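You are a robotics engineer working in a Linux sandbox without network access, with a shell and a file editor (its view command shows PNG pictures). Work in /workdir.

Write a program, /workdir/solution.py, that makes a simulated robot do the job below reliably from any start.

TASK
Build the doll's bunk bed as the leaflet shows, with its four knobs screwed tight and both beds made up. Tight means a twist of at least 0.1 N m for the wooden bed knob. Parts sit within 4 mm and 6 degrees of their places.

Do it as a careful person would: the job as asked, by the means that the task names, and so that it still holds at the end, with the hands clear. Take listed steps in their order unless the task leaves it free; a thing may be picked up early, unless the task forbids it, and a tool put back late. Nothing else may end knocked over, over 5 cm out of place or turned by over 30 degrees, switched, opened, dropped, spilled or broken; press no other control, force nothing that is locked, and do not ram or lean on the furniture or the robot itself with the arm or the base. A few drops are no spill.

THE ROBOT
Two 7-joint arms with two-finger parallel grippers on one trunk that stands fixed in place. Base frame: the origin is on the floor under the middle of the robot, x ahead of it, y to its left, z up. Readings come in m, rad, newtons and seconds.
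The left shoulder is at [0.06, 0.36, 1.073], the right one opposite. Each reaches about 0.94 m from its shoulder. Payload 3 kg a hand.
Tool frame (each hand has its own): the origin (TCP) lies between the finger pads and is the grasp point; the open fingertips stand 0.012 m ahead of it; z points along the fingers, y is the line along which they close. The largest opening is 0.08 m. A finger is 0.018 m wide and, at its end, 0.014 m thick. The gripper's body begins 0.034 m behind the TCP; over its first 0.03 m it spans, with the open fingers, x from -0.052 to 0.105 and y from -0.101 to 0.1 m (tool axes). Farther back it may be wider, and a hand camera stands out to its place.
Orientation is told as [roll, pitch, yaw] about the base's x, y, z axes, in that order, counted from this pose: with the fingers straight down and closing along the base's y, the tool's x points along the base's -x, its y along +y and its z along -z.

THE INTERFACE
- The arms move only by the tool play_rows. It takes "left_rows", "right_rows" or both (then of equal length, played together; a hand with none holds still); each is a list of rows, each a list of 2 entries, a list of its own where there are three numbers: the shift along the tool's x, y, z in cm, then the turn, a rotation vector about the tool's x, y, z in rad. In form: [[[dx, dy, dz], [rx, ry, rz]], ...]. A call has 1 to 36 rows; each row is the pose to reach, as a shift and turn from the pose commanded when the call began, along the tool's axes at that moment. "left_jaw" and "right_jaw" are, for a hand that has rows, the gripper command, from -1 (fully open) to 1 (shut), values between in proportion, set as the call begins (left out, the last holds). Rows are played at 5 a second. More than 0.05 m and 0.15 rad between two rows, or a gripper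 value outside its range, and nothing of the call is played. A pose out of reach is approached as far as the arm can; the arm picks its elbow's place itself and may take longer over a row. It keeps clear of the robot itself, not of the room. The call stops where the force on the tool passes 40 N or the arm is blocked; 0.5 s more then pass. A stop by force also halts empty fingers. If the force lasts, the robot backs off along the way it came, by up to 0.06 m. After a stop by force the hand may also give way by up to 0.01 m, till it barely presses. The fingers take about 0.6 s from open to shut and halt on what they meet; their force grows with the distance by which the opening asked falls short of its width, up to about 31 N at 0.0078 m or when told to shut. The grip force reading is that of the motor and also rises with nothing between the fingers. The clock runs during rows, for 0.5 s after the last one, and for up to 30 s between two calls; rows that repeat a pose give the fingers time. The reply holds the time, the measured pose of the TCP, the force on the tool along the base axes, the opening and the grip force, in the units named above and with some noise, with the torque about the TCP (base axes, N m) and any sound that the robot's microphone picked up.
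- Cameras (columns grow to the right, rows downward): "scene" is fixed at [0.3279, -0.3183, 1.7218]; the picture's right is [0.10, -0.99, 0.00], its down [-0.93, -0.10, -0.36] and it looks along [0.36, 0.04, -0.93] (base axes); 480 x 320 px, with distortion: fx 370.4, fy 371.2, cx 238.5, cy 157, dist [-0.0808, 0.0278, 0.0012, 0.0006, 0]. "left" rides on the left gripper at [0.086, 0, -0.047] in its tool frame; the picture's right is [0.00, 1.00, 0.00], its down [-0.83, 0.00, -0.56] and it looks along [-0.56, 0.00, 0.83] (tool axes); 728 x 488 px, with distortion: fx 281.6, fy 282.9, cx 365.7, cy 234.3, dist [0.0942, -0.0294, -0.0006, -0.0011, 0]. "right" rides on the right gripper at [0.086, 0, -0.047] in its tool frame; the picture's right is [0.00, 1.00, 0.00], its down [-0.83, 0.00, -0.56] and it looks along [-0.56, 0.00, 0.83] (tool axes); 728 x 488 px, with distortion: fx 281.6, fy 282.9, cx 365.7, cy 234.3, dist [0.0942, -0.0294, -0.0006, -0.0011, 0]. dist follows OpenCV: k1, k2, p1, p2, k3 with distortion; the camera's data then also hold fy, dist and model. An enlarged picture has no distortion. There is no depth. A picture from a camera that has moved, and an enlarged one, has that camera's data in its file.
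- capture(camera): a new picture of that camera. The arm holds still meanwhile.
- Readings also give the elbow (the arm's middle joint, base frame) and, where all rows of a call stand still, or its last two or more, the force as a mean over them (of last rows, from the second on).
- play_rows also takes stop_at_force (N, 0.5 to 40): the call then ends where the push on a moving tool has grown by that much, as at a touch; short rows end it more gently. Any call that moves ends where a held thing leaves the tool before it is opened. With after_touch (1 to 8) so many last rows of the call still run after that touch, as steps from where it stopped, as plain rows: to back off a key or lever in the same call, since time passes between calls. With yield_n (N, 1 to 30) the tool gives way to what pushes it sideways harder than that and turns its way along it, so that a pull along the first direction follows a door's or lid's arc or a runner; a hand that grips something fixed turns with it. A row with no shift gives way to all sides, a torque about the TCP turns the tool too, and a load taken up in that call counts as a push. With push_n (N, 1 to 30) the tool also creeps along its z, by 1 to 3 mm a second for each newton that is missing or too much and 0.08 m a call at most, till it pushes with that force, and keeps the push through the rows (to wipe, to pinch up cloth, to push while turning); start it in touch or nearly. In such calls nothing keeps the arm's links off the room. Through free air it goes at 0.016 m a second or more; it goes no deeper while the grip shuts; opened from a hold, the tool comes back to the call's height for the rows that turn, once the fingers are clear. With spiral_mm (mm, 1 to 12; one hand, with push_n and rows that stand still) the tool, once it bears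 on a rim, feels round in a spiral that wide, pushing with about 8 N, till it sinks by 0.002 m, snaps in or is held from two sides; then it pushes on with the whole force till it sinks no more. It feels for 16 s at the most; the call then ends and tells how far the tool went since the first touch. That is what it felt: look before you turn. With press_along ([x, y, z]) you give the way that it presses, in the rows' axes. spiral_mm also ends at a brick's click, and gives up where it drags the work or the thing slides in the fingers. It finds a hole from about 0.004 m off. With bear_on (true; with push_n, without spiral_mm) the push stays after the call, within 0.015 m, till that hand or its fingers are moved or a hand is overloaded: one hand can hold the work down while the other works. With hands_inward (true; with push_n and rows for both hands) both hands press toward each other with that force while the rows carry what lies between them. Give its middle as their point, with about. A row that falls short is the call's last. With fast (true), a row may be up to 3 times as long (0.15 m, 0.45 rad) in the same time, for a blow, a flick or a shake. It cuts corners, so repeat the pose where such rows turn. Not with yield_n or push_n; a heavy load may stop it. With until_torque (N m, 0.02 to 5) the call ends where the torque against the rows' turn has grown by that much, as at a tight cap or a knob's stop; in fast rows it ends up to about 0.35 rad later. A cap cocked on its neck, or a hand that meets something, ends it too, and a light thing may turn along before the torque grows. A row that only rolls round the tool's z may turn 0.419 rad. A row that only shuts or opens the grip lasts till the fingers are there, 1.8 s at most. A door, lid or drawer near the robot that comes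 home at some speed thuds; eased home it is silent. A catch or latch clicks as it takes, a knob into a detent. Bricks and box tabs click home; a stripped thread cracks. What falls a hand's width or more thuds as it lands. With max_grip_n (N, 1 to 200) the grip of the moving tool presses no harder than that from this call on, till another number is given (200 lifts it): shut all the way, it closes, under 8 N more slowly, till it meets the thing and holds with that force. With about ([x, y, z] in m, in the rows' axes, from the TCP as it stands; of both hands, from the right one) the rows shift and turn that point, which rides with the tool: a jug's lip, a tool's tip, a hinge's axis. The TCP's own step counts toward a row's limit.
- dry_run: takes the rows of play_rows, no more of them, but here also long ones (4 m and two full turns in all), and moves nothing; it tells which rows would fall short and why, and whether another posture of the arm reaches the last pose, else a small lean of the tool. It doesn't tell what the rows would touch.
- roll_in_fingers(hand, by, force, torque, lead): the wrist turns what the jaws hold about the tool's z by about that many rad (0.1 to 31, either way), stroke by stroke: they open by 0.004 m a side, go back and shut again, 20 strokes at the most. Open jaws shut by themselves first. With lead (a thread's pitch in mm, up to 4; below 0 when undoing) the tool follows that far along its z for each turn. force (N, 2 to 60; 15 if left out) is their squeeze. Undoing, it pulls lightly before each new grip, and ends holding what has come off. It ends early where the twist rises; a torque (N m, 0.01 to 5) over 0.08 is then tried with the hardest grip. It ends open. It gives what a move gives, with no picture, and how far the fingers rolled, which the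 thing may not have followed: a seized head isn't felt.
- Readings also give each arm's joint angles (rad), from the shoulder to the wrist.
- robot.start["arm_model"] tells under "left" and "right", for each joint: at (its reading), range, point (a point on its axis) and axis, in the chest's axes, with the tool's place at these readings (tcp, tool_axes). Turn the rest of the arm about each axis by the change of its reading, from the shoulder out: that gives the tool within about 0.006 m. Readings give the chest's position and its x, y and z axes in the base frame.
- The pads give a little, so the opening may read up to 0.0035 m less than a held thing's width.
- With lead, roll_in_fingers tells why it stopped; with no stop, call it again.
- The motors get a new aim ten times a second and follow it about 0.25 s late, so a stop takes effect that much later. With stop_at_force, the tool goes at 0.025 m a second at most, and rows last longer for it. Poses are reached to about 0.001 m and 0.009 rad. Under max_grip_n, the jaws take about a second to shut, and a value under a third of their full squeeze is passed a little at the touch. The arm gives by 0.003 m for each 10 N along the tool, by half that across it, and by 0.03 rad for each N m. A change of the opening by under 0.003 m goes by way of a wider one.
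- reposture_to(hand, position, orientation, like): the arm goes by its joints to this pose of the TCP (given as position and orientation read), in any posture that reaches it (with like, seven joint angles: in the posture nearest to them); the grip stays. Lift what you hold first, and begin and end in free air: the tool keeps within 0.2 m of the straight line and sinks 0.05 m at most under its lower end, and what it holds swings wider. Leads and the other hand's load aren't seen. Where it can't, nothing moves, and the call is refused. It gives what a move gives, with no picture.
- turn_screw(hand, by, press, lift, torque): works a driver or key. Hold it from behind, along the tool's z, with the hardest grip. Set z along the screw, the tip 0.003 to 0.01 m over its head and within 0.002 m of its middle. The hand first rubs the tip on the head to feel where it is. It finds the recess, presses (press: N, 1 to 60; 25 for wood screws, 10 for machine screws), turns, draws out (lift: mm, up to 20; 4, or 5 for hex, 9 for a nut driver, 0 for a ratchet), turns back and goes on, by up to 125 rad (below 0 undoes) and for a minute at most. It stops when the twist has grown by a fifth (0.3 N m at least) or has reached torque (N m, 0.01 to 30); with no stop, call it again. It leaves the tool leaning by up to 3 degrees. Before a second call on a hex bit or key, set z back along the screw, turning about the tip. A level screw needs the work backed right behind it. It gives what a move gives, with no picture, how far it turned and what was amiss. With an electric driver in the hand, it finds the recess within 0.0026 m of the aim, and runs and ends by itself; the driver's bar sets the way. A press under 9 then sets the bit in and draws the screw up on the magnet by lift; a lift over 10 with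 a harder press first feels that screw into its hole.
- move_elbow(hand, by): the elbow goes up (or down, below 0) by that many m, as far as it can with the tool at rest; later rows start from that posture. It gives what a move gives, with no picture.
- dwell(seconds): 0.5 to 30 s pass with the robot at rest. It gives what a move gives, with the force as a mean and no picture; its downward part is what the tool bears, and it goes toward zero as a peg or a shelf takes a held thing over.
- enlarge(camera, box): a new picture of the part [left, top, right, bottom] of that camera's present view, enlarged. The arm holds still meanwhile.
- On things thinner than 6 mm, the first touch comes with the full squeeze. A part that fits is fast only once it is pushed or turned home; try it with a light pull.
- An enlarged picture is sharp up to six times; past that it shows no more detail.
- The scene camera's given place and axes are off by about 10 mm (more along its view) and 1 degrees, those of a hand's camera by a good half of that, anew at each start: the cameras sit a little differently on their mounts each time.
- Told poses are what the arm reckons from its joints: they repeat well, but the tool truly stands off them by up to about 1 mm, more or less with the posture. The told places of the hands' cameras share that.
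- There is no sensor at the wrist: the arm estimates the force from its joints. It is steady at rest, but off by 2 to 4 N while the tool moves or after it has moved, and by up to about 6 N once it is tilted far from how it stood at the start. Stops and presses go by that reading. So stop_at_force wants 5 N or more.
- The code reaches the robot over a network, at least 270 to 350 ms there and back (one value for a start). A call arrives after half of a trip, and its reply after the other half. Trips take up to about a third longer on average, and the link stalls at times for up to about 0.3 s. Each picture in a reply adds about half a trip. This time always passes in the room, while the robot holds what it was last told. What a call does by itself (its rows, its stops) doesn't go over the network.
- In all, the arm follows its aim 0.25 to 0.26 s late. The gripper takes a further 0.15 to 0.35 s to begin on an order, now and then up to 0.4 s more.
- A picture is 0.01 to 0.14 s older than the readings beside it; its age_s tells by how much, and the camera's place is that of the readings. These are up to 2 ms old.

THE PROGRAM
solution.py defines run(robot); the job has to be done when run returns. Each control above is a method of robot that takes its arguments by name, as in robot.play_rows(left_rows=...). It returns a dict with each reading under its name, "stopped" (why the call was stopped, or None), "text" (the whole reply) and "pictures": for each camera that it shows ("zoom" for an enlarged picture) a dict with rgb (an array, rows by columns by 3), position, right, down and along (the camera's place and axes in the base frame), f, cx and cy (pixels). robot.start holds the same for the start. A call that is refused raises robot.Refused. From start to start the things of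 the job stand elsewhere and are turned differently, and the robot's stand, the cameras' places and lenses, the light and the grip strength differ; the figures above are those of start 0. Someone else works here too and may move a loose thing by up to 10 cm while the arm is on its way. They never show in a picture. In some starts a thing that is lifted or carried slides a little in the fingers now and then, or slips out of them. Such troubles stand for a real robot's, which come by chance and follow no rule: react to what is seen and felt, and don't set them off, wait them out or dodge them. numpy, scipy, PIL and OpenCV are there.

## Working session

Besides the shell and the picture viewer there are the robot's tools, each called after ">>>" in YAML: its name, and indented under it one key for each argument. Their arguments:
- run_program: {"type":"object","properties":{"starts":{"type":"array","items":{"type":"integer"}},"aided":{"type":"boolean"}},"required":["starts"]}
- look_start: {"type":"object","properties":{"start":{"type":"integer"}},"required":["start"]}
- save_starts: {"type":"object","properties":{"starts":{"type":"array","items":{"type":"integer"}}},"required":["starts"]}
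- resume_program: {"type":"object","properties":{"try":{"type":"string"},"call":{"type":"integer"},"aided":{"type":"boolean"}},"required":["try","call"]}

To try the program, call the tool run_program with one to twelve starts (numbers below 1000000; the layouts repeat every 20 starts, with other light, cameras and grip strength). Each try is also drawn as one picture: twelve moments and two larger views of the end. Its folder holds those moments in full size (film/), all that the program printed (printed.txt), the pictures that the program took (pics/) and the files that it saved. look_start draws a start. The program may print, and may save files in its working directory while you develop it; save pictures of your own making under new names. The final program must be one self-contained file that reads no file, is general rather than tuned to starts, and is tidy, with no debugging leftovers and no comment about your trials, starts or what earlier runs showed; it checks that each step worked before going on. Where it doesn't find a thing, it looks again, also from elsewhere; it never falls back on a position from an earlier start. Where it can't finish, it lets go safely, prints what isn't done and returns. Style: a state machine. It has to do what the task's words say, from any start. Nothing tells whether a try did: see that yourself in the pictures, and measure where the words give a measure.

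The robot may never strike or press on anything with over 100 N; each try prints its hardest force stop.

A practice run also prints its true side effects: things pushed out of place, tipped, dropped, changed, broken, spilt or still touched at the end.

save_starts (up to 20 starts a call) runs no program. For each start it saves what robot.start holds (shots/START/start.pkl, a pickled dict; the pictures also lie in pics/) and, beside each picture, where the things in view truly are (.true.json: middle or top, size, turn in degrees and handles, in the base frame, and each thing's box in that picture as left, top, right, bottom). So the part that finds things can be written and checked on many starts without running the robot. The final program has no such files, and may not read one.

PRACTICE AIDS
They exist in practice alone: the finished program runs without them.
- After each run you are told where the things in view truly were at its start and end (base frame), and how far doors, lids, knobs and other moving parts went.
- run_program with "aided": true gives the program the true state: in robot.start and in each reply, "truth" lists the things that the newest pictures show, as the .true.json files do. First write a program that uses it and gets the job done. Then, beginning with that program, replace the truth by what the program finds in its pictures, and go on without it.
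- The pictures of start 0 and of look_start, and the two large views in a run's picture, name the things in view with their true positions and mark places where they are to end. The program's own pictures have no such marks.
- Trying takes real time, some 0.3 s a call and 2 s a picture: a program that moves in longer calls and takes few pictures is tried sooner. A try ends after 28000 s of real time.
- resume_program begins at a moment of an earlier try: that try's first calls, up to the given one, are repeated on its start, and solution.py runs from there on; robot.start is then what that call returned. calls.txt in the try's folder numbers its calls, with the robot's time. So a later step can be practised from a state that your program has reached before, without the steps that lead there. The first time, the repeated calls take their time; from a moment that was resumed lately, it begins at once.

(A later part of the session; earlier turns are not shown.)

```bash
cd /workdir && cat src/b_*.py
```

```text
# ---------------------------------------------------------------- colours

# log(red / green) and log(blue / green) of the board, white paint, bare wood and the two pillows
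CHROMAS = np.array([(-0.35, -0.24), (0.04, -0.07), (0.22, -0.37), (-0.36, 0.40), (0.19, 0.21)], np.float32)
# how far each of those five speaks for each colour of a shape
SHOWS_AS = np.zeros((UNKNOWN + 1, 5), np.float32)
SHOWS_AS[[GREEN, WHITE, WOOD, BLUE, PURPLE], range(5)] = 1
SHOWS_AS[[BLUE, PURPLE], WHITE] = 0.3
SHOWS_AS[METAL] = 0.3, 1, 0.3, 0.3, 0.3
SHOWS_AS[CLOTH] = 0, 1, 0.4, 1, 0.7
SHOWS_AS[[HOLE, ROBOT, UNKNOWN]] = 1


def chroma(rgb):
    return np.log((rgb[..., ::2] + 3) / (rgb[..., 1:2] + 3))


def colour_odds(rgb):
    """For each pixel the likelihood of the five chromas; dark pixels are less certain."""
    spread = 0.09 ** 2 + (3.5 / (rgb.mean(-1, keepdims=True) + 3)) ** 2
    odds = np.exp(-((chroma(rgb)[..., None, :] - CHROMAS) ** 2).sum(-1) / (2 * spread))
    return odds / (odds.sum(-1, keepdims=True) + 0.01)


def white_balance(rgb):
    """The gains that give the board its own colour, or None where too little of it shows."""
    pixels = rgb[::4, ::4].reshape(-1, 3)
    cast = chroma(pixels[pixels[:, 1] > 40]) - CHROMAS[GREEN]
    green = np.linalg.norm(cast, axis=1) < 0.18
    if green.sum() < 0.03 * len(pixels):
        return None
    red, blue = np.exp(-np.median(cast[green], axis=0))
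    return np.array([red, 1, blue], np.float32)


# ---------------------------------------------------------------- pictures

class View:
    """A picture without distortion or colour cast, the camera's pose, and what of the robot stands in it."""

    def __init__(self, picture, correction=np.eye(4), gains=1.0, screens=()):
        rgb = np.ascontiguousarray(picture["rgb"])
        lens = np.array([[picture["f"], 0, picture["cx"]], [0, picture.get("fy", picture["f"]), picture["cy"]],
                         [0, 0, 1]], float)
        self.raw_lens = lens, np.array(picture.get("dist", np.zeros(5)), float)
        if "dist" in picture:
            lens = cv2.getOptimalNewCameraMatrix(*self.raw_lens, rgb.shape[1::-1], 0)[0]
            rgb = cv2.undistort(rgb, *self.raw_lens, None, lens)
        self.focus, self.centre = lens.diagonal()[:2], lens[:2, 2]
        rgb = cv2.GaussianBlur(rgb.astype(np.float32), (0, 0), 0.7)
        own_gains = white_balance(rgb)
        self.gains = gains if own_gains is None else own_gains
        self.rgb = rgb * self.gains
        self.size = np.array(rgb.shape[1::-1])
        self.told = shift(*(1000 * np.array(picture["position"])))
        axes = np.column_stack([picture["right"], picture["down"], picture["along"]])
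        self.told[:3, :3] = Rotation.from_matrix(axes).as_matrix()
        self.pose = self.told @ correction
        self.screens = list(screens)
        self._odds = None

    @property
    def odds(self):
        if self._odds is None:
            self._odds = colour_odds(self.rgb)
        return self._odds

    def project(self, points):
        """The pixels of points, and their depths."""
        local = place(inverse(self.pose), points)
        return local[..., :2] / np.maximum(local[..., 2:], 1e-3) * self.focus + self.centre, local[..., 2]

    def raw_pixels(self, points):
        """The pixels of points in the picture as it came."""
        rays = self.rays(self.project(points)[0].clip(0, self.size)) @ self.pose[:3, :3]
        return cv2.projectPoints(rays, np.zeros(3), np.zeros(3), *self.raw_lens)[0].reshape(-1, 2)

    def rays(self, pixels):
        local = np.column_stack([(pixels - self.centre) / self.focus, np.ones(len(pixels))])
        return unit(local @ self.pose[:3, :3].T)

    def holds(self, pixels, margin=3):
        return ((pixels > margin) & (pixels < self.size - 1 - margin)).all(-1)

    def first_hits(self, pixels, things):
        """What the pixels should show: the distance, the thing's number (-1 for none) and the colour."""
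        eye, rays = self.pose[:3, 3], self.rays(pixels)
        distance = np.full(len(rays), np.inf)
        owner, colour = np.full(len(rays), -1), np.full(len(rays), UNKNOWN)
        for number, thing in enumerate([*things, *self.screens]):
            towards = place(thing.pose, thing.model.middle) - eye
            near = np.flatnonzero(np.linalg.norm(np.cross(rays, towards), axis=1) < thing.model.radius)
            if len(near):
                reach, shape = thing.model.cast(place(inverse(thing.pose), eye), rays[near] @ thing.pose[:3, :3])
                first = reach < distance[near]
                near = near[first]
                distance[near], owner[near], colour[near] = reach[first], number, thing.model.colours[shape[first]]
        return distance, owner, colour

    def surprise(self, things, colours):
        """At half size: how much better each of these colours explains a pixel than the things, or failing those its
        wider surroundings, do; and the distance to the things."""
        odds = self.odds[::2, ::2]
        pixels = 2.0 * np.indices(odds.shape[:2])[::-1].reshape(2, -1).T
        distance, _, due = (values.reshape(odds.shape[:2]) for values in self.first_hits(pixels, things))
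        around = cv2.medianBlur(self.rgb[::2, ::2].clip(0, 255).astype(np.uint8), 25).astype(np.float32)
        around = cv2.dilate(colour_odds(around), np.ones((21, 21)))
        usual = (odds * np.where((due == UNKNOWN)[..., None], around, SHOWS_AS[due])).sum(-1)
        usual[due == CLOTH] /= 2
        return (np.log((odds @ SHOWS_AS[colours].T + 0.1) / (usual[..., None] + 0.1)),
                np.minimum(distance, 9999).astype(np.float32))

    def free_of(self, things):
        """A mask of the pixels that none of these things, nor the robot, covers."""
        mask = np.ones(self.size[::-1], np.float32)
        for thing in [*things, *self.screens]:
            for shape in thing.model.shapes:
                pixels, depth = self.project(place(thing.pose, shape.corners))
                if depth.min() > 1:
                    cv2.fillConvexPoly(mask, cv2.convexHull(pixels.clip(-2e4, 2e4).astype(np.int32)), 0)
        return mask


def resample(image, pixels):
    return cv2.remap(image, pixels.clip(-9, 9999).astype(np.float32), None, cv2.INTER_LINEAR)


# ---------------------------------------------------------------- fitting a model to the edges in a picture

def outline(view, scene, things, spacing=5.0):
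    """Points on the borders of things that should show as a change of colour.

    Returns the points, their outward normals in the picture, and the colours inside and outside.
    """
    samples = []
    for thing in things:
        for shape in thing.model.shapes:
            corners = place(thing.pose, shape.corners)
            pixels, depth = view.project(corners)
            if depth.min() < 15:
                continue
            start = cv2.convexHull(pixels.astype(np.float32), returnPoints=False).ravel()
            end = np.roll(start, -1)
            lengths = np.linalg.norm(pixels[end] - pixels[start], axis=1)
            along = np.arange(spacing / 2, lengths.sum(), spacing)
            side = np.searchsorted(np.cumsum(lengths), along)
            a, b = start[side], end[side]
            share = 1 - (np.cumsum(lengths)[side] - along) / lengths[side]
            share = share / depth[b] / ((1 - share) / depth[a] + share / depth[b])
            normals = unit(pixels[b] - pixels[a])[:, ::-1] * (1, -1)
            samples.append(np.column_stack([corners[a] + share[:, None] * (corners[b] - corners[a]), normals,
                                            np.tile((shape.colour, scene.index(thing)), (len(a), 1))]))
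    samples = np.vstack(samples) if samples else np.zeros((0, 7))
    samples = samples[view.holds(view.project(samples[:, :3])[0], 5)]
    points, normals, (colour, owner) = samples[:, :3], samples[:, 3:5], samples[:, 5:].T.astype(int)
    pixels = view.project(points)[0]
    _, inner_owner, inner = view.first_hits(pixels - 1.2 * normals, scene)
    outer, beyond = (view.first_hits(pixels + k * normals, scene)[2] for k in (1.2, 3.5))
    keep = (inner_owner == owner) & (inner == colour) & (outer == beyond) & ~np.isin(outer, (ROBOT, HOLE))
    keep &= outer != colour
    return points[keep], normals[keep], inner[keep], outer[keep]


def match_edges(view, points, normals, inner, outer, reach):
    """Seeks the likeliest edge within reach of each outline point.

    Returns its offset in pixels, the trust in it, and whether the colours at the point speak against an edge there.
    """
    pixels, depth = view.project(points)
    spread = np.clip(reach * view.focus[0] / depth, 1.5, 24)[:, None]
    steps = np.arange(-int(2 * spread.max()) - 5, int(2 * spread.max()) + 6)
    line = pixels[:, None] + steps[None, :, None] * normals[:, None]
    sideways = normals[:, None, ::-1] * (1.5, -1.5)
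    rgb = sum(resample(view.rgb, line + k * sideways) for k in (-1, 0, 1)) / 3
    odds = colour_odds(rgb)
    like_inner, like_outer = (np.einsum("nsk,nk->ns", odds, SHOWS_AS[c]) for c in (inner, outer))
    like_outer = np.where((outer == UNKNOWN)[:, None], 1 - 0.6 * like_inner, like_outer)
    light = rgb.mean(-1)

    def at(values, offset):
        return values[:, 4 + offset:len(steps) - 4 + offset]

    def side(values, sign):
        return (at(values, 2 * sign) + at(values, 3 * sign)) / 2

    before, jump, after = (np.linalg.norm(at(rgb, k + 1) - at(rgb, k - 1), axis=-1) for k in (-1, 0, 1))
    agrees = np.where((inner == HOLE)[:, None], side(light, -1) < 0.85 * side(light, 1), side(like_inner, -1))
    trust = agrees * side(like_outer, 1) * jump / (jump + 3 + 0.04 * at(light, 0))
    denied = np.minimum(agrees, side(like_outer, 1))[:, len(steps) // 2 - 4] < 0.1
    trust *= (jump >= before) & (jump > after) & at(view.holds(line), 0)
    best = (trust * np.exp(-0.5 * (steps[4:-4] / spread) ** 2)).argmax(1)
    before, jump, after, trust = (v[np.arange(len(best)), best] for v in (before, jump, after, trust))
    offset = steps[4:-4][best] + np.clip((after - before) / (2 * (2 * jump - before - after) + 1e-6), -0.5, 0.5)
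    return offset, trust, denied


ON_A_LEVEL = (20, 20, 0, 0, 0, 10)
ANYWHERE = (20, 20, 20, 10, 10, 10)


def fit(views, scene, things, freedom=ON_A_LEVEL, reach=3.0, pivot=None):
    """Moves things, as one body, onto their edges in the views.

    freedom is how far they may be off, along and about the pivot's axes (mm and degrees; by default the base's
    axes at the first thing). Returns the share of the expected outline that was found, a half if none is in view.
    """
    scene = scene + [thing for thing in things if thing not in scene]
    pivot = shift(*things[0].pose[:3, 3]) if pivot is None else pivot
    held_at = [inverse(pivot) @ thing.pose for thing in things]
    freedom, step, support = np.array(freedom, float), np.zeros(6), 0.5
    for reach in np.geomspace(reach, 0.4, 5):
        moved, rows = pivot @ nudge(step), []
        for view in views:
            points, normals, inner, outer = outline(view, scene, things)
            if len(points) < 5:
                continue
            offset, trust, denied = match_edges(view, points, normals, inner, outer, reach)
            pixels, depth = view.project(points)
            across = np.column_stack([normals, -(normals * (pixels - view.centre) / view.focus).sum(1)])
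            pixel_size = depth / view.focus[0] / np.linalg.norm(across, axis=1)
            across = unit(across) @ view.pose[:3, :3].T
            lever = np.radians(np.cross(points - moved[:3, 3], across))
            rows.append(np.column_stack([across @ pivot[:3, :3], lever @ pivot[:3, :3], offset * pixel_size,
                                         trust, np.hypot(0.5 * pixel_size, 0.2), denied]))
        if not rows:
            break
        rows = np.vstack(rows)
        slopes, (gap, trust, noise, denied) = rows[:, :6] * freedom, rows[:, 6:].T
        change = np.zeros(6)
        for tolerance in np.geomspace(reach, reach / 4, 4):
            weight = trust / (3 * noise) ** 2 / (1 + ((gap - slopes @ change) / (tolerance + noise)) ** 2) ** 2
            change = np.linalg.solve(slopes.T @ (weight[:, None] * slopes) + np.eye(6),
                                     slopes.T @ (weight * gap) - step / np.maximum(freedom, 1e-9))
        step = step + change * freedom
        found = (trust > 0.2) & (np.abs(gap - slopes @ change) < 3 * noise)
        support = (np.where(found, 1, 0.6 * (1 - denied)).sum() + 2) / (len(gap) + 4)
        for thing, local in zip(things, held_at):
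            thing.pose = pivot @ nudge(step) @ local
    return support


def colours_on(views, scene, thing, points):
    """The colours that points of a thing show in those views in which they are not hidden, and the colours due."""
    scene = [thing] + [other for other in scene if other is not thing]
    points, shown, due = place(thing.pose, points), [], []
    for view in views:
        pixels = view.project(points)[0]
        distance, owner, colour = view.first_hits(pixels, scene)
        seen = view.holds(pixels) & (owner == 0) & (distance > np.linalg.norm(points - view.pose[:3, 3], axis=1) - 1.5)
        shown.append(resample(view.rgb, pixels[None])[0, seen])
        due.append(colour[seen])
    return np.vstack(shown), np.concatenate(due)


def likeness(views, scene, thing):
    """How far a thing shows the colours that it should, from 0 to 1."""
    shown, due = colours_on(views, scene, thing, thing.model.points[::7])
    return (colour_odds(shown) * SHOWS_AS[due]).sum() / (len(due) + 10)


# ---------------------------------------------------------------- searching for a model

CELL = 2.0
FRINGE = 60


class Plan:
    """The views as seen from above, level by level, over a rectangle about a level pose."""

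    def __init__(self, views, pose, half_size, known=()):
        self.views, self.pose = views, pose
        cells = [int(half / CELL) + FRINGE for half in half_size]
        self.grid = np.stack(np.meshgrid(*(CELL * np.arange(-n, n + 1) for n in cells)), -1)
        self.masks = [view.free_of(known) for view in views]
        self.layers = {}

    def layer(self, height, colour, absent):
        """How well the views agree that this colour is, or that it is not, at each place of a level."""
        key = height, colour
        if key not in self.layers:
            points = place(self.pose, np.dstack([self.grid, np.full(self.grid.shape[:2], height)]))
            likes, seen = [], []
            for view, mask in zip(self.views, self.masks):
                pixels = view.project(points)[0]
                seen.append(resample(mask, pixels))
                likes.append(resample(view.odds @ SHOWS_AS[colour], pixels))
            likes, seen = np.array(likes), np.array(seen)
            present = ((likes * seen).sum(0) + 0.004) / (seen.sum(0) + 0.01)
            self.layers[key] = present, np.maximum((1 - likes) * seen, 0.5 * (1 - seen)).max(0)
        return self.layers[key][absent]


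def template(model, rest):
    """Groups of points that should, and that should not, show a colour where the model rests like this."""
    def from_above(points):
        origins = place(inverse(rest), np.column_stack([points[:, :2], np.full(len(points), 500)]))
        distance, shape = model.cast(origins, np.tile(-rest[2, :3], (len(points), 1)))
        return 500 - distance, np.where(np.isfinite(distance), model.colours[shape], UNKNOWN)

    def few(points, count):
        return points[np.random.default_rng(0).permutation(len(points))[:count]]

    groups = []
    for colour in sorted(set(model.colours) - {HOLE, METAL}):
        inside = [s.surface(4.0) + 1.5 * unit(s.corners.mean(0) - s.surface(4.0)) for s in model.shapes
                  if s.colour == colour]
        inside = few(place(rest, np.vstack(inside)), 4000)
        inside = inside[np.unique(np.round(inside / 4), axis=0, return_index=True)[1]]
        inside = inside[from_above(inside)[1] == colour]
        if len(inside) < 20:
            continue
        groups.append((few(inside, 70), colour, False))
        around = inside + 7 * np.column_stack([unit(np.random.default_rng(1).normal(size=(len(inside), 2))),
                                               np.zeros(len(inside))])
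        beside = [from_above(around + (x, y, 0))[1] != colour for x in (-2, 2) for y in (-2, 2)]
        groups.append((few(around[np.all(beside, axis=0)], 50), colour, True))
    return groups


def search(plan, model, rest=np.eye(4), headings=(0, 360), count=4):
    """The best few poses of a model on the plan, as (score, pose)."""
    groups = template(model, rest)
    extent = max(np.linalg.norm(points[:, :2], axis=1).max() for points, _, _ in groups)
    grid = plan.grid[FRINGE:-FRINGE, FRINGE:-FRINGE]
    rows, columns = grid.shape[:2]
    best, best_heading = np.zeros((rows, columns), np.float32), np.zeros((rows, columns))
    for angle in np.arange(*headings, np.degrees(4.0 / extent)):
        score = np.ones((rows, columns), np.float32)
        for points, colour, absent in groups:
            total = np.zeros((rows, columns), np.float32)
            for x, y, z in place(turn(z=angle), points):
                i, j = FRINGE + round(y / CELL), FRINGE + round(x / CELL)
                total += plan.layer(5 * round(z / 5), colour, absent)[i:i + rows, j:j + columns]
            score *= total / len(points)
        best_heading[score > best] = angle
        best = np.maximum(best, score)
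    found = []
    for _ in range(count):
        i, j = np.unravel_index(best.argmax(), best.shape)
        found.append((float(best[i, j]) ** (2 / len(groups)),
                      plan.pose @ shift(*grid[i, j]) @ turn(z=best_heading[i, j]) @ rest))
        cv2.circle(best, (int(j), int(i)), int(np.clip(extent, 14, 24) / CELL), 0, -1)
    return found


def best_match(views, scene, model, plan, rest=np.eye(4), headings=(0, 360), freedom=ON_A_LEVEL):
    """The pose on the plan at which both colours and edges fit a model best, as (quality, support, pose)."""
    matches = []
    for score, pose in search(plan, model, rest, headings):
        thing = Thing(model, pose)
        support = fit(views, scene, [thing], freedom, reach=4)
        matches.append((score * support, support, thing.pose))
    return max(matches, key=lambda match: match[0])


VOXEL = 3.0


class Traces:
    """Voxel by voxel, how far the views speak for the colours of a part that the known things do not explain."""

    LOW, HIGH = np.array([-470, -210, -12]), np.array([470, 260, 200])

    def __init__(self, views, scene, pose, model):
        self.pose, self.model, self.random = pose, model, np.random.default_rng(0)
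        colours = model.colours[model.distance(model.points).argmin(1)]
        some = self.random.permutation(np.flatnonzero(~np.isin(colours, (HOLE, METAL))))[:120]
        self.points = model.points[some] - model.middle
        self.arms = np.sqrt((self.points ** 2).sum(1, keepdims=True) - self.points ** 2).max(0)
        colours, self.channels = np.unique(colours[some], return_inverse=True)
        self.main = np.bincount(self.channels).argmax()
        halo = self.random.choice(model.points, 600) + 7 * unit(self.random.normal(size=(600, 3)))
        self.halo = halo[model.distance(halo).min(1) > 3.5][:80] - model.middle
        self.grid = np.stack(np.meshgrid(*map(np.arange, self.LOW, self.HIGH, [VOXEL] * 3), indexing="ij"), -1)
        voxels = place(pose, self.grid).reshape(len(self.grid), -1, 3)
        evidence, hidden = 0, True
        for view in views:
            surprise, distance = view.surprise(scene, colours)
            pixels = view.project(voxels)[0] / 2
            seen = resample(distance, pixels) > np.linalg.norm(voxels - view.pose[:3, 3], axis=-1) - VOXEL / 2
            evidence = evidence + np.atleast_3d(resample(surprise, pixels)) * seen[..., None] / len(views)
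            hidden = hidden & ~seen
        self.evidence = (evidence - hidden[..., None]).reshape(*self.grid.shape[:3], -1)

    def values(self, poses, points, channels):
        cells = (points @ poses[..., :3, :3].swapaxes(-1, -2) + poses[..., None, :3, 3] - self.LOW) / VOXEL + 0.5
        cells = cells.astype(int).clip(0, np.array(self.grid.shape[:3]) - 1)
        return self.evidence[cells[..., 0], cells[..., 1], cells[..., 2], channels]

    def scores(self, poses, every=1):
        """How well the part would fill the traces, with its middle at these poses on the grid."""
        on = self.values(poses, self.points[::every], self.channels[::every])
        return on.mean(-1) - 0.7 * np.maximum(self.values(poses, self.halo[::every], self.main), 0).mean(-1)

    def score(self, pose):
        return self.scores(inverse(self.pose) @ pose @ shift(*self.model.middle))

    def search(self, rests, count=10, tries=80000, climbers=300):
        """The best few poses: the part is tossed on the traces at random, and the best throws are improved."""
        random, weights = self.random, np.maximum(self.evidence[..., self.main], 1e-3).ravel().astype(float) ** 2
        spots = self.grid.reshape(-1, 3)[random.choice(len(weights), tries, p=weights / weights.sum())]
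        poses = (nudge(np.column_stack([spots, np.outer(random.uniform(0, 360, tries), Z)]))
                 @ nudge(random.normal(0, (0, 0, 0, 20, 20, 0), (tries, 6))) @ random.choice(rests, tries))
        on_spot = random.choice(self.points[self.channels == self.main], tries)
        poses[:, :3, 3] = spots - np.einsum("nij,nj->ni", poses[:, :3, :3], on_spot)
        poses = poses[self.scores(poses, 3).argsort()[-climbers:]]
        for spread in np.geomspace(10, 1, 24):
            steps = random.normal(0, spread, (climbers, 16, 6)) * random.integers(0, 2, (climbers, 16, 6))
            steps[:, 0] = 0
            poses = poses[:, None] @ nudge(steps * (1, 1, 1, *np.degrees(1 / self.arms)))
            poses = poses[np.arange(climbers), self.scores(poses).argmax(1)]
        found, corners = [], self.model.corners
        for pose in self.pose @ poses[np.argsort(-self.scores(poses))] @ shift(*-self.model.middle):
            if len(found) < count and all(np.abs(place(pose @ twin, corners) - place(other, corners)).max() > 8
                                          for other in found for twin in self.model.twins):
                found.append(pose)
        return found


def find_lying(views, scene, kind, plan):
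    """The pose of a part that lies on the board or, failing that, in any way on or beside things; or None."""
    level = []
    for rest in kind.rests:
        level.append(best_match(views, scene, kind.model, plan, rest, kind.headings(rest)))
        if level[-1][0] > 0.7 and level[-1][1] > 0.9:
            break
    quality, support, pose = max(level, key=lambda match: match[0])
    if quality > 0.55 and support > 0.85:
        return pose
    traces = Traces(views, scene, plan.pose, kind.model)

    def judged(guess):
        part = Thing(kind.model, guess)
        return rated(fit(views, scene, [part], (10, 10, 6, 12, 12, 12), reach=5), part)

    def rated(support, part):
        return (support - 0.5) * likeness(views, scene, part) * (traces.score(part.pose) > 0.15), part.pose

    matches = [judged(guess) for guess in traces.search([np.eye(4), *kind.rests])]
    middle = max(matches, key=lambda match: match[0])[1] @ shift(*kind.model.middle)
    matches += [judged(middle @ turn(*axis * angle) @ shift(*-kind.model.middle))
                for axis, size in zip(np.eye(3), traces.arms) for angle in np.degrees([-4, 4] / size)]
    quality, pose = max(*matches, rated(support + 0.03, Thing(kind.model, pose)), key=lambda match: match[0])
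    return pose if quality > 0.24 else None


def patterning(views, scene, mattress):
    """Above 0 where the top of a mattress shows its pattern, below 0 where it shows plain."""
    points = mattress.model.points
    top = points[points[:, 2] > points[:, 2].max() - 0.1]
    colours = chroma(colours_on(views, scene, mattress, top)[0])
    return (np.linalg.norm(colours - np.median(colours, axis=0), axis=1) > 0.15).sum() - 0.07 * len(colours) if len(colours) else 0


def search_board(views):
    """The rough pose of the green board, its x along its length and its y away from the robot; and a score."""
    cell = 15.0
    grid = np.stack(np.meshgrid(np.arange(0, 1300, cell), np.arange(-1000, 1000, cell)), -1)
    offsets = np.stack(np.meshgrid(*[np.arange(-35, 36) * cell] * 2), -1)
    kernels = []
    for angle in range(-90, 90, 5):
        beyond = (np.abs(offsets @ turn(z=angle)[:2, :2]) - BOARD_HALF).max(-1)
        kernels.append((angle, (beyond < 0).astype(np.float32), ((beyond > 15) & (beyond < 100)).astype(np.float32)))
    best = (-np.inf, None)
    for height in range(500, 1000, 15):
        points = np.dstack([grid, np.full(grid.shape[:2], height)])
        green, seen = 0, 0
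        for view in views:
            pixels = view.project(points)[0]
            green = green + resample(view.odds[..., GREEN] * (view.rgb[..., 1] > 25), pixels)
            seen = seen + view.holds(pixels).astype(np.float32)
        for angle, inside, around in kernels:
            score = (cv2.filter2D(green - 0.1 * seen, -1, inside, borderType=cv2.BORDER_CONSTANT)
                     - 2 * cv2.filter2D(green, -1, around, borderType=cv2.BORDER_CONSTANT)) / inside.sum()
            i, j = np.unravel_index(score.argmax(), score.shape)
            if score[i, j] > best[0]:
                best = score[i, j], shift(*grid[i, j], height) @ turn(z=angle)
    score, pose = best
    return score, pose if pose[:2, 1] @ pose[:2, 3] > 0 else pose @ turn(z=180)


def calibrate(sightings, frame_pose):
    """The camera's true place on its mount, and the pose of the lower frame that it saw.

    Each sighting is a view and the pose that the frame seemed to have in it.
    """
    marks = np.array([(x, y, z) for x, y in CORNERS for z in (20, 40)], float)
    seen = [place(inverse(view.pose) @ pose, marks) for view, pose in sightings]

    def unpack(x):
        return nudge(x[:6]), frame_pose @ shift(*x[6:9]) @ turn(z=x[9])

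    def misfit(x):
        correction, pose = unpack(x)
        errors = [x[:6] / (8, 8, 8, 0.8, 0.8, 0.8) / 4]
        for (view, _), there in zip(sightings, seen):
            here = place(inverse(view.told @ correction) @ pose, marks)
            errors.append(200 * (unit(here) - unit(there)).ravel())
        return np.concatenate(errors)

    result = least_squares(misfit, np.zeros(10), loss="soft_l1")
    return *unpack(result.x), np.sqrt(np.mean(result.fun[6:] ** 2))
```

```bash
cd /workdir && cat src/c_*.py
```

```text
# ---------------------------------------------------------------- the arms

DOWN = turn(y=180)
CAMERA_AT, CAMERA_PITCH = np.array([86.0, 0, -47]), 34.2
WRIST_RANGE = 150
REACH = 708
PITCHES = range(-66, 67, 6)
THREAD_PITCH = 1.0


class Trouble(Exception):
    """A step did not work out."""


def tool_pose(position, yaw, pitch=0.0, roll=0.0):
    """At yaw 0 the camera is on the -x side of the fingers; a pitch above 0 raises that side."""
    return shift(*position) @ turn(z=yaw) @ turn(x=roll) @ turn(y=pitch) @ DOWN


def looking_at(target, distance, yaw, slope):
    """The tool pose whose camera looks at target from a distance, heading yaw and down by slope."""
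    pose = tool_pose((0, 0, 0), yaw, slope - 90 + CAMERA_PITCH)
    camera = place(turn(z=yaw) @ turn(y=slope), (-distance, 0, 0)) + target
    return shift(*(camera - place(pose, CAMERA_AT))) @ pose


class Arm:
    def __init__(self, robot, side, readings):
        self.robot, self.side, self.readings = robot, side, readings
        first_joint = readings["arm_model"][side]["point"][0]
        self.shoulder = 1000 * (np.array(readings["chest position"]) + first_joint @ np.array(readings["chest axes"]))
        self.outward = 1 if side == "left" else -1
        self.correction, self.gains = np.eye(4), 1.0

    @property
    def pose(self):
        pose = shift(*(1000 * np.array(self.readings[self.side + "_position"])))
        pose[:3, :3] = Rotation.from_euler("xyz", self.readings[self.side + "_orientation"]).as_matrix()
        return pose @ DOWN

    @property
    def opening(self):
        return 1000 * self.readings[self.side + "_gripper_width"]

    def holds(self, width):
        return self.opening > width - 3.5 and self.readings[self.side + "_finger_force"] > 1.5

    def call(self, control, **arguments):
        try:
            reply = getattr(self.robot, control)(**arguments)
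        except self.robot.Refused as refusal:
            raise Trouble(f"{control} was refused: {refusal}") from refusal
        if self.side + "_position" in reply:
            self.readings.update(reply)
        return reply

    # -- where the tool can go

    def attitude(self, pose):
        """The tool's lean as a level rotation vector, its yaw, and the wrist's turn from the middle of its range."""
        axis = np.cross(-Z, pose[:3, 2])
        leaning = unit(axis) * np.degrees(np.arctan2(np.linalg.norm(axis), -pose[2, 2]))
        middle = heading(pose[:3, 3] - self.shoulder) - 45 * self.outward
        wrist = (heading(-(turn(*-leaning) @ pose)[:3, 0]) - middle + 180) % 360 - 180
        return leaning, middle + wrist, wrist

    def upright(self, position, wrist):
        """The pose with the fingers straight down and the wrist at a given turn."""
        return tool_pose(position, heading(position - self.shoulder) - 45 * self.outward + wrist)

    def reaches(self, pose):
        flange = place(pose, (0, 0, -207)) - self.shoulder
        along = flange @ pose[:3, 2]
        stretch = np.hypot(np.sqrt(flange @ flange - along ** 2) - 88, along)
        return 230 < stretch < REACH and abs(self.attitude(pose)[2]) <= WRIST_RANGE + 1

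    def clearance(self, relief, pose, points, wide=False):
        """How far the wrist and these points of the tool are above the relief."""
        towards = heading(place(inverse(pose), self.shoulder))
        return relief.gap(pose, np.vstack([points, place(turn(z=towards), WRIST_POINTS)]), wide)

    def path(self, start, goal, stride=40.0):
        """Poses from start to goal that turn the wrist the way it can go."""
        a, b = (np.r_[pose[:3, 3], leaning, yaw] for pose in (start, goal) for leaning, yaw, _ in [self.attitude(pose)])
        swing = np.linalg.norm(b[3:6] - a[3:6]) + abs(b[6] - a[6])
        count = int(max(np.linalg.norm(b[:3] - a[:3]) / stride, swing / 8)) + 1
        return [nudge(c[:6]) @ turn(z=c[6]) @ DOWN for c in np.linspace(a, b, count + 1)[1:]]

    # -- moving

    def play(self, rows, opening=None, **options):
        """Plays rows of shifts (mm) and turns (degrees) in the tool's axes; returns why they stopped, if they did."""
        options[self.side + "_rows"] = [[[v / 10 for v in row[:3]], np.radians(row[3:]).tolist()]
                                        for row in np.array(rows, float).tolist()]
        if opening is not None:
            options[self.side + "_jaw"] = float(np.clip(1 - opening / 40, -1, 1))
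        return self.call("play_rows", **options)["stopped"]

    def follow(self, poses, **options):
        while poses:
            rows = []
            for pose in poses[:36]:
                step = inverse(self.pose) @ pose
                rows.append([*step[:3, 3], *rotation_vector(step)])
                if np.linalg.norm(rows[-1][3:]) > 150:
                    break
            stopped = self.play(rows, **options)
            if stopped:
                return stopped
            poses = poses[len(rows):]
            if poses:
                poses = self.path(self.pose, poses[0]) + poses[1:]
        return None

    def move(self, *waypoints, stride=40.0, **options):
        """Goes through free air."""
        poses, start = [], self.pose
        for goal in waypoints:
            if max(difference(start, goal)) > 1 or goal is waypoints[-1]:
                poses += poses[-1:] + self.path(start, goal, stride)
                start = goal
        stopped = self.follow(poses, **options)
        if not stopped and max(difference(self.pose, waypoints[-1])) > 3:
            stopped = self.follow(self.path(self.pose, waypoints[-1], stride))
        distance, angle = difference(self.pose, waypoints[-1])
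        if stopped or distance > 5 or angle > 4:
            raise Trouble(f"the {self.side} hand did not arrive: {stopped or 'it fell short'}")

    def feel_to(self, *waypoints, force=8.0):
        """Goes slowly, and returns whether it met something."""
        poses = [pose for start, goal in zip([self.pose, *waypoints], waypoints) for pose in self.path(start, goal, 4.0)]
        return bool(self.follow(poses, stop_at_force=force))

    def press(self, force, rows=3, **options):
        return self.play(np.zeros((rows, 6)), push_n=force, press_along=(-self.pose[2, :3]).tolist(), **options)

    def set_fingers(self, opening, **options):
        self.play(np.zeros((1, 6)), opening, **options)

    def roll(self, angle, sink=0.0, stride=23.5, wait=0, lift=0.0, **options):
        """Waits some rows for the fingers, then lifts, and rolls about the tool's z (clockwise from above)."""
        shares = np.linspace(0, 1, int(abs(angle) / stride) + 2)[0 if lift else 1:]
        rows = np.outer(shares, (0, 0, sink, 0, 0, angle)) - (0, 0, lift, 0, 0, 0)
        return self.play(np.vstack([np.zeros((wait, 6)), rows]), **options)

    # -- looking

    def look(self):
        return self.view(self.call("capture", camera=self.side)["pictures"][self.side])

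    def zoom(self, wide, points):
        """An enlarged picture of the part of a wide one where these points lie."""
        pixels = wide.raw_pixels(points).clip(0, wide.size)
        size = np.clip((np.ptp(pixels, axis=0) / wide.size).max() * 1.1, 1 / 5, 0.8) * wide.size
        corner = ((pixels.min(0) + pixels.max(0) - size) / 2).clip(0, wide.size - size)
        box = [int(v) for v in (*corner, *(corner + size))]
        return self.view(self.call("enlarge", camera=self.side, box=box)["pictures"]["zoom"])

    def view(self, picture):
        view = View(picture, self.correction, self.gains, [Thing(Model(finger_shapes(self.opening)), self.pose)])
        self.gains = view.gains
        return view


class Relief:
    """The heights of things above the board, cell by cell; the leaflet leans behind its far edge."""

    HALF = np.array([700, 500])

    def __init__(self, board, things):
        self.frame = inverse(board.pose)
        y, x = np.indices(2 * self.HALF[::-1], np.float32) - self.HALF[::-1, None, None].astype(np.float32)
        self.heights = np.clip(2 * (y - 172), -9, np.where(np.abs(x) < 255, 260, -9)).astype(np.float32)
        solids = [place(self.frame @ thing.pose, shape.corners) for thing in [board, *things]
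                  for shape in thing.model.shapes]
        leaflet = self.heights.copy()
        for corners in sorted(solids, key=lambda c: c[:, 2].max()):
            rim = cv2.convexHull(np.round(corners[:, :2] + self.HALF).astype(np.int32))
            cv2.fillConvexPoly(self.heights, rim, float(corners[:, 2].max()))
        self.wide = np.maximum(cv2.dilate(self.heights - np.maximum(leaflet, 0), np.ones((25, 25))), leaflet)

    def gap(self, pose, points, wide=False):
        """How far points at a pose are above what is under them, or with wide, under and near them."""
        local = place(self.frame @ pose, points)
        x, y = (np.round(local[:, :2]).astype(int) + self.HALF).clip(0, 2 * self.HALF - 1).T
        return (local[:, 2] - (self.wide if wide else self.heights)[y, x]).min()

    def free_places(self, count):
        """The places on the board that have the most room about them."""
        room = cv2.distanceTransform((self.heights < 1).astype(np.uint8), cv2.DIST_L2, 3)
        y, x = np.indices(room.shape) - self.HALF[::-1, None, None]
        room = np.minimum(room, 2 * np.minimum(BOARD_HALF[0] - np.abs(x), BOARD_HALF[1] - np.abs(y)))
        for _ in range(count):
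            i = np.unravel_index(room.argmax(), room.shape)
            yield inverse(self.frame) @ shift(x[i], y[i])
            room[np.hypot(x - x[i], y - y[i]) < 70] = 0

    def set_downs(self, kind):
        """The poses in which a part could lie on the board by itself."""
        for spot, rest, angle in itertools.product(self.free_places(5), kind.rests, range(0, 360, 45)):
            pose = spot @ turn(z=angle) @ rest
            on_board = np.abs(place(self.frame @ pose, kind.model.corners)[:, :2]) < BOARD_HALF + 5
            if on_board.all() and self.gap(pose, kind.model.points, wide=True) > -1:
                yield pose


# ---------------------------------------------------------------- planning how to take a part

BACK_OFF = shift(z=-12)
FINGER_GAP = 1.5


@dataclass
class Move:
    """How a part gets from where it is to a goal in one grip."""
    hold: np.ndarray        # the tool's pose in the part's frame
    skew: np.ndarray        # how the tool stands off that before the closing fingers have turned the part
    point: np.ndarray       # the point of the part that lies between the pads
    width: float
    twin: np.ndarray        # the one of its like orientations that it ends in
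    opening: float = 0      # with which the fingers go round it ...
    parting: float = 0      # ... and leave it


def moves_in_reach(arm, kind, start, goal, upright, rolls):
    """The grips that the arm reaches at both ends of a move, the least awkward first.

    The hand rolls by one of the rolls, or with None, as far as the part does.
    """
    ends = [(twin, goal @ twin, difference(start, goal @ twin)[1]) for twin in kind.model.twins]
    options = []
    for rank, (point, axis, width) in enumerate(kind.grips):
        for closing, pitch in itertools.product(np.outer((1, -1), start[:3, :3] @ axis), [0] if upright else PITCHES):
            slant = np.degrees(np.arcsin(np.clip(closing[2], -1, 1)))
            if abs(slant) > 46:
                break
            square = tool_pose(place(start, point), heading(closing) - 90, pitch, slant)
            hold, pick_wrist = inverse(start) @ square, arm.attitude(square)[2]
            for twin, end, swing in ends:
                put = end @ hold
                if put[2, 2] > -0.38 or upright and lean(put) > 3:
                    continue
                put_wrist = arm.attitude(put)[2]
                cost = (pitch ** 2 + lean(put) ** 2) / 300 + 0.2 * rank + (pick_wrist / 130) ** 4
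                if upright:
                    cost += abs(put_wrist - WRIST_RANGE) / 5 + abs(pick_wrist - put_wrist) / 100
                else:
                    cost += (put_wrist / 130) ** 4 + swing / 30
                for roll in rolls:
                    pick = square if roll is None else tool_pose(square[:3, 3], heading(closing) - 90, pitch, roll)
                    move = Move(hold, inverse(square) @ pick, np.array(point, float), width, twin)
                    options.append((cost + (0 if roll is None else abs(roll - slant) / 5), pick, put, move))
    for _, pick, put, move in sorted(options, key=lambda option: option[0]):
        if all(map(arm.reaches, (pick, put, raised(pick, 70), raised(put, 50)))):
            yield move


def comes_free(model, pose, hold, points):
    """Whether the open hand can draw back from a part and then rise, without touching it."""
    back = model.cast(place(hold, points), np.tile(-hold[:3, 2], (len(points), 1)), 0.7)[0]
    up = model.cast(place(hold @ BACK_OFF, points), np.tile(pose[2, :3], (len(points), 1)), 0.7)[0]
    return back.min() > -BACK_OFF[2, 3] and np.isinf(up).all()


def plan_move(arm, relief, kind, start, goal=None, upright=False):
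    """The best move for which the hand has room, if need be with the fingers less wide open or askew; or None.

    Without a goal, it is only about taking the part.
    """
    for slack, rolls in ((kind.slack, [None]), ((6, 5), [None]), (kind.slack, [0, -15, 15])):
        for move in moves_in_reach(arm, kind, start, start if goal is None else goal, upright, rolls):
            move.opening, move.parting = move.width + np.array(slack)
            ends = [(start, move.skew, hand_points(move.opening), FINGER_GAP)]
            if goal is not None:
                ends.append((goal @ move.twin, np.eye(4), hand_points(move.parting), FINGER_GAP - kind.fall))
            for pose, skew, points, gap in ends:
                lift = max(0, gap - arm.clearance(relief, pose @ move.hold @ skew, points))
                move.hold = shift(*(lift * pose[2, :3])) @ move.hold
            x, _, z = place(inverse(move.hold), move.point)
            if abs(x) < 8.5 and abs(z) < 8.5 and all(
                    arm.clearance(relief, pose @ move.hold @ skew @ back, points) > gap - 0.5
                    and comes_free(kind.model, pose, move.hold @ skew, points)
                    for pose, skew, points, gap in ends for back in (np.eye(4), BACK_OFF)):
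                return move
    return None


def plan_set_down(arm, relief, kind, start, aside):
    """A move to a pose on the board, and where it ends: a squat part may be let go leaning, to settle by itself."""
    squat = np.ptp(place(aside, kind.model.corners)[:, 2]) < 1.2 * np.ptp(kind.model.corners, axis=0).min()
    middle = place(aside, kind.model.middle)[:2]
    for tip in [(0, 0)] + [(0, 25), (0, -25), (25, 0)] * int(squat and kind.model.radius < 30):
        end = shift(*middle, inverse(relief.frame)[2, 3]) @ kind.model.resting(shift(*-aside[:3, 3]) @ aside @ turn(*tip))
        move = plan_move(arm, relief, kind, start, end)
        if move:
            return move, end
    return None


def plan_route(arm, relief, kind, start, goal, upright):
    """The first move on the way to a goal, and where it ends: at the goal, or on the board for a new grip."""
    move = plan_move(arm, relief, kind, start, goal, upright)
    if move:
        return move, goal
    if not plan_move(arm, relief, kind, start):
        return None
    asides, nearer = list(relief.set_downs(kind)), []
    for stage in range(3):
        targets, nearer = nearer[::len(nearer) // 6 + 1], []
        for aside in asides:
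            if (any(plan_set_down(arm, relief, kind, aside, target) for target in targets) if stage
                    else plan_move(arm, relief, kind, aside, goal, upright)):
                first = plan_set_down(arm, relief, kind, start, aside)
                if first:
                    return first
                nearer.append(aside)
    return None
```

```bash
cd /workdir && sed -n 1,330p src/d_*.py
```

```text
# ---------------------------------------------------------------- the job

STROKE = 2 * WRIST_RANGE
STROKE_SINK = THREAD_PITCH * STROKE / 360
FREE_STROKES = 5
KNOB_OPENING = 32
KNOB_SEAT = 16
LIGHT_SQUEEZE, FIRM_SQUEEZE = 8, 28
BACK_TURN = 80
POST_PLAY = 5.5
TIGHT = 0.13
MOST_TRIES = 9
# how a part may sit in the fingers: as taken, slid down, or slid and turned; each as first guesses and a freedom
SLIDES = [([(0, 0, 0)], (1, 0.6, 1, 0.3, 1, 0.5)),
          ([(0, z, 0) for z in (-4, 3, 7, 12)], (1, 0.6, 4, 0.3, 1, 0.5)),
          ([(x, z, a) for x in (-5, 0, 5) for z in (0, 7) for a in (-8, 8)], (4, 0.6, 4, 0.3, 6, 0.5))]


class Job:
    """The state machine: each state is a method that does one thing and returns the next state."""

    def __init__(self, robot):
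        readings = dict(robot.start)
        self.left, self.right = Arm(robot, "left", readings), Arm(robot, "right", readings)
        self.first_pictures = list(robot.start["pictures"].values())
        self.board = None
        self.holders, self.loose, self.built = [], [], []
        self.steps = list(LEAFLET)
        self.placed, self.slack_knobs = [], []      # both as (part, step)
        self.part = None        # the part of the present step
        self.move = None        # the plan for it
        self.grip = None        # its pose in the tool frame while it is held
        self.tries = 0

    def run(self):
        state = self.find_board
        while state:
            try:
                state = state()
            except Trouble as trouble:
                print(f"{state.__name__}: {trouble}")
                self.tries += 1
                state = None if state == self.give_up else self.recover if self.tries < MOST_TRIES else self.give_up

    # -- what is known

    @property
    def standing(self):
        """Everything on the board."""
        return self.holders + self.built + self.loose

    @property
    def scene(self):
        return [self.board, *self.standing]

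    @property
    def step(self):
        return self.steps[0]

    def base(self, kind):
        return next(thing for thing in [self.board, *self.built] if thing.kind is kind)

    @property
    def goal(self):
        return self.base(self.step.base).pose @ self.step.place

    def candidates(self):
        """The loose parts that would do for the next step, the nearest to the bed first."""
        kind = next(step.kind for step in self.steps if step.base is not BOARD)
        return sorted((part for part in self.loose if part.kind is kind),
                      key=lambda part: difference(part.pose, self.built[0].pose)[0])

    # -- moving about

    def travel(self, arm, goal, gap=15, opening=None):
        """Goes up, across and down to the goal, or to as near above it as leaves a gap to everything."""
        points = hand_points(max(arm.opening, opening or 0))
        if self.grip is not None and arm is self.right:
            points = np.vstack([points, place(self.grip, self.part.model.points)])
        relief, start = Relief(self.board, self.standing), arm.pose
        end = raised(goal, max(0, gap - arm.clearance(relief, goal, points, wide=True)))
        height = max(pose[2, 3] + 15 - arm.clearance(relief, pose, points, wide=True)
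                     for pose in [start, *arm.path(start, end, 15)])
        arm.move(*(raised(pose, max(0, height - pose[2, 3])) for pose in (start, end)), end, opening=opening)

    def rise(self, arm, gap=25):
        self.travel(arm, arm.pose, gap)

    def park(self, arm):
        home = tool_pose(arm.shoulder + (290, 90 * arm.outward, 30), 0)
        if difference(arm.pose, home)[0] > 10:
            arm.move(raised(arm.pose, max(0, home[2, 3] - 40 - arm.pose[2, 3])), home)

    def look_from(self, target, distance, yaw, slope):
        """A picture of a point of the board, with the heading counted from the board's length."""
        arm, board = self.right, self.board.pose
        pose = looking_at(place(board, target), distance, heading(board[:3, 0]) + yaw, slope)
        nearer = (shift(*(pull * unit(arm.shoulder - pose[:3, 3]))) @ pose for pull in range(0, 150, 10))
        self.travel(arm, next((near for near in nearer if arm.reaches(raised(near, 10))), pose))
        return self.look()

    def look(self):
        view = self.right.look()
        if self.grip is not None:
            view.screens.append(Thing(self.part.model, self.right.pose @ self.grip))
        return view

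    def overview(self):
        places = sorted((-230, 0, 190), key=lambda x: np.linalg.norm(place(self.board.pose, (x, 0, 0))
                                                                     - self.right.pose[:3, 3]))
        return [self.look_from((x, 40, 0), 390, 90, 72) for x in sorted(places, reverse=bool(places[0] > 0))]

    def bed_views(self):
        corners = np.vstack([thing.corners for thing in self.built])
        middle = place(inverse(self.board.pose), (corners.min(0) + corners.max(0)) / 2)
        return [self.right.zoom(self.look_from(middle, 300, yaw, 56), corners) for yaw in (45, 130)]

    def views_around(self, point):
        """Pictures of a point from as far to either side as the arm can go, and from between."""
        length = heading(self.board.pose[:3, 0])
        poses = [looking_at(point, 240, length + yaw, 64) for yaw in range(-30, 211, 15)]
        poses = [pose for pose in poses if self.right.reaches(pose) and self.right.reaches(raised(pose, 60))]
        views = []
        for pose in poses[::max(1, (len(poses) - 1) // 2)][:3]:
            self.travel(self.right, pose)
            views.append(self.look())
        return views

    # -- keeping track of things

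    def follow_bed(self, views, frame, about):
        """Fits one frame of the bed, the posts and the knobs, most exactly near a point; the rest moves with them."""
        self.move_bed(shift(z=self.board.pose[2, 3] - self.built[0].pose[2, 3]))
        rigid = [frame] + [thing for thing in self.built if thing.kind in (POST, KNOB)]
        before = [thing.pose for thing in rigid]
        support, change = 0, np.eye(4)
        for reach in (3, 9):
            if support < 0.75:
                better = fit(views, self.scene, rigid, (reach + 1, reach + 1, 0.4, 0, 0, 2), reach, shift(*about))
                if better > support + 0.05:
                    support, change = better, frame.pose @ inverse(before[0])
                for thing, pose in zip(rigid, before):
                    thing.pose = pose
        if support > 0.55:
            self.move_bed(change)
        return support

    def move_bed(self, change):
        for thing in self.built:
            thing.pose = change @ thing.pose

    def locate_bed(self, views):
        """Fits the bed where it was or else seeks it; returns whether it shows."""
        frame = self.built[0]
        in_place = self.follow_bed(views, frame, frame.pose[:3, 3])
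        if in_place >= 0.75:
            return True
        rest = [thing for thing in self.scene if thing not in self.built]
        plan = Plan(views, self.board.pose, BOARD_HALF - 40)
        facing = heading((inverse(self.board.pose) @ frame.pose)[:3, 0])
        _, support, pose = best_match(views, rest, merged(self.built, frame.pose), plan,
                                      headings=(facing - 90, facing + 90))
        if support > max(in_place, 0.6):
            self.move_bed(pose @ inverse(frame.pose))
        return max(in_place, support) > 0.6

    def check_bed(self, views):
        if not self.locate_bed(views):
            raise Trouble("the bed is not to be seen")

    def follow_part(self, views, part):
        """Fits a loose part about where it was, whichever way round it is."""
        with_holder = [part, part.holder] if part.holder else [part]
        support = fit(views, self.scene, with_holder, (5, 5, 0, 0, 0, 5), reach=4)
        if part.kind.lookalike is not None:
            others = [thing for thing in self.scene if thing is not part]
            rivals = [Thing(part.model, pose) for pose in (part.pose, part.pose @ part.kind.lookalike)]
            same, turned_round = (fit(views, others, [rival], (1, 1, 0, 0, 0, 1), reach=1.5) for rival in rivals)
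            if turned_round > same + 0.015:
                part.pose = rivals[1].pose
                support = fit(views, self.scene, with_holder, (3, 3, 0, 0, 0, 3))
        return support

    def find_in_holder(self, views, kind, plan):
        """The holder in which a part of this kind stands that is not yet known, or None."""
        holders = [holder for holder in self.holders if holder.model is kind.holder]
        for holder in holders:
            if not any(part.holder is holder for part in self.loose):
                part = Thing(kind.model, raised(holder.pose, kind.in_holder))
                if fit(views, self.scene, [part], (1, 1, 1, 1, 1, 2)) > 0.82:
                    return holder
        if kind.holder and len(holders) < sum(step.kind is kind for step in LEAFLET):
            pair = merged([Thing(kind.holder, np.eye(4)), Thing(kind.model, shift(z=kind.in_holder))], np.eye(4))
            quality, _, pose = best_match(views, self.scene, pair, plan, headings=(0, 360 / len(kind.model.twins)))
            if quality > 0.36:
                self.holders.append(Thing(kind.holder, pose))
                return self.holders[-1]
        return None

    def find_part(self, views, kind):
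        """Adds the best match for a part of this kind to the loose parts; returns whether there was one."""
        plan = Plan(views, self.board.pose, BOARD_HALF, self.standing)
        holder = self.find_in_holder(views, kind, plan)
        pose = raised(holder.pose, kind.in_holder) if holder else find_lying(views, self.scene, kind, plan)
        if pose is None:
            return False
        part = Thing(kind.model, pose, kind, holder)
        if kind is MATTRESS:
            flipped = Thing(kind.model, pose @ flip(2 * kind.model.middle[2]), kind)
            part = max(part, flipped, key=lambda side: patterning(views, self.scene, side))
        self.loose.append(part)
        self.follow_part(views, part)
        return True

    def missing(self, kind):
        wanted = sum(step.kind is kind and step.base is not BOARD for step in self.steps)
        return wanted - sum(part.kind is kind for part in self.loose)

    def take_stock(self, views):
        """Checks each loose part and the bed in views of the whole board, and seeks those that are not in place."""
        self.locate_bed(views)
        for part in list(self.loose):
            if self.follow_part(views, part) < (0.55 if part.holder else 0.8):
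                self.loose.remove(part)
        for kind in (UPPER_FRAME, MATTRESS, BLUE_PILLOW, PURPLE_PILLOW, GUARD_RAIL, POST, LADDER, KNOB):
            for _ in range(self.missing(kind)):
                if not self.find_part(views, kind):
                    break
        self.check_bed(views)

    def follow_held(self, views):
        """Fits the held part in the fingers; it counts as slid only where that fits clearly better."""
        tool = self.right.pose
        plumb = tool @ turn(y=np.degrees(np.arctan2(-tool[2, 0], -tool[2, 2])))
        for view in views:
            view.screens.pop()
        support, pose = -1, None
        for guesses, freedom in SLIDES if self.part.model.radius > 30 else SLIDES[:2]:
            if support > 0.93:
                break
            matches = []
            for x, z, angle in guesses:
                part = Thing(self.part.model, plumb @ shift(x, 0, z) @ turn(y=angle) @ inverse(plumb) @ tool @ self.grip)
                matches.append((fit(views, self.scene, [part], freedom, 3, plumb), part.pose))
            better, other = max(matches, key=lambda match: match[0])
            if better > support + 0.2 * (1 - support) + 0.04:
                support, pose = better, other
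        for view in views:
            view.screens.append(Thing(self.part.model, pose))
        self.part.pose, self.grip = pose, inverse(tool) @ pose
        return support

    def still_held(self):
        if not self.right.holds(self.move.width):
            raise Trouble(f"the {self.part.kind.name} slipped out of the fingers")

    # -- states: getting to know the board

    def find_board(self):
        self.park(self.left)
        views = [View(picture) for picture in self.first_pictures]
        for yaw in (None, -30, 30, 0):
            if yaw is not None:
                self.right.move(tool_pose(self.right.shoulder + (380, 100, 60), yaw, 10))
                views += [self.right.look(), View(self.right.call("capture", camera="scene")["pictures"]["scene"])]
            score, pose = search_board(views)
            if score > 0.6:
                self.board = Thing(BOARD.model, pose, BOARD)
                return self.calibrate_camera
        raise Trouble("the green board is not to be seen")

    def calibrate_camera(self):
        """Finds how the camera sits on the hand, from the lower frame as seen from several sides."""
        views = self.overview()
        for reach in (30, 10):
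            fit(views, [], [self.board], (50, 50, 50, 0, 0, 10), reach)
        plan = Plan(views, self.board.pose, BOARD_HALF - 40)
        _, support, pose = best_match(views, [self.board], LOWER_FRAME.model, plan, headings=(-90, 90),
                                      freedom=(20, 20, 5, 0, 0, 10))
        if support < 0.4:
            raise Trouble("the lower frame is not to be seen")
        frame = Thing(LOWER_FRAME.model, pose, LOWER_FRAME)
        middle = place(inverse(self.board.pose) @ pose, (0, 0, 30))
        close = [self.right.zoom(self.look_from(middle, 245, yaw, slope), frame.corners)
                 for yaw, slope in ((150, 60), (90, 75), (10, 56))]
        sightings = []
        for view in views + close:
            _, support, seen = best_match([view], [self.board], frame.model, Plan([view], pose, (16, 16)),
                                          headings=(-4, 4), freedom=(20, 20, 20, 2, 2, 5))
            if support > 0.65:
                sightings.append((view, seen))
        if len(sightings) < 5:
            raise Trouble("the lower frame does not show clearly")
        correction, frame.pose, error = calibrate(sightings, pose)
        if error > 0.6:
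            raise Trouble("the views of the lower frame do not agree")
        self.right.correction = correction
        for view in views:
            view.pose = view.told @ correction
        self.board.pose[2, 3] = frame.pose[2, 3]
        fit(views, [], [self.board], ON_A_LEVEL, 6)
        self.built = [frame]
        self.take_stock(views)
        return self.choose

    def survey(self):
        """Looks over the whole board and round the last part in hand; if the next part does not show, elsewhere."""
        views = self.overview()
        if self.part:
            views += self.views_around(place(self.part.pose, self.part.model.middle))
        self.take_stock(views)
        for target, yaw in (((-150, 60, 0), 20), ((0, 90, 0), 120), ((150, 60, 0), 160)):
            if self.steps and not self.candidates():
                views.append(self.look_from(target, 330, yaw, 80))
                self.take_stock(views)
        if self.steps and not self.candidates():
            raise Trouble(f"no {self.step.kind.name} is to be seen")
        return self.choose

    # -- states: putting a part in its place

    def route(self, part, without=None):
        relief = Relief(self.board, [thing for thing in self.standing if thing not in (part, without)])
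        return plan_route(self.right, relief, part.kind, part.pose, self.goal, upright=part.kind is KNOB)

    def choose(self):
        self.steps = [step for step in self.steps if step.base is not BOARD]
        if self.slack_knobs and self.step.kind is not KNOB:
```

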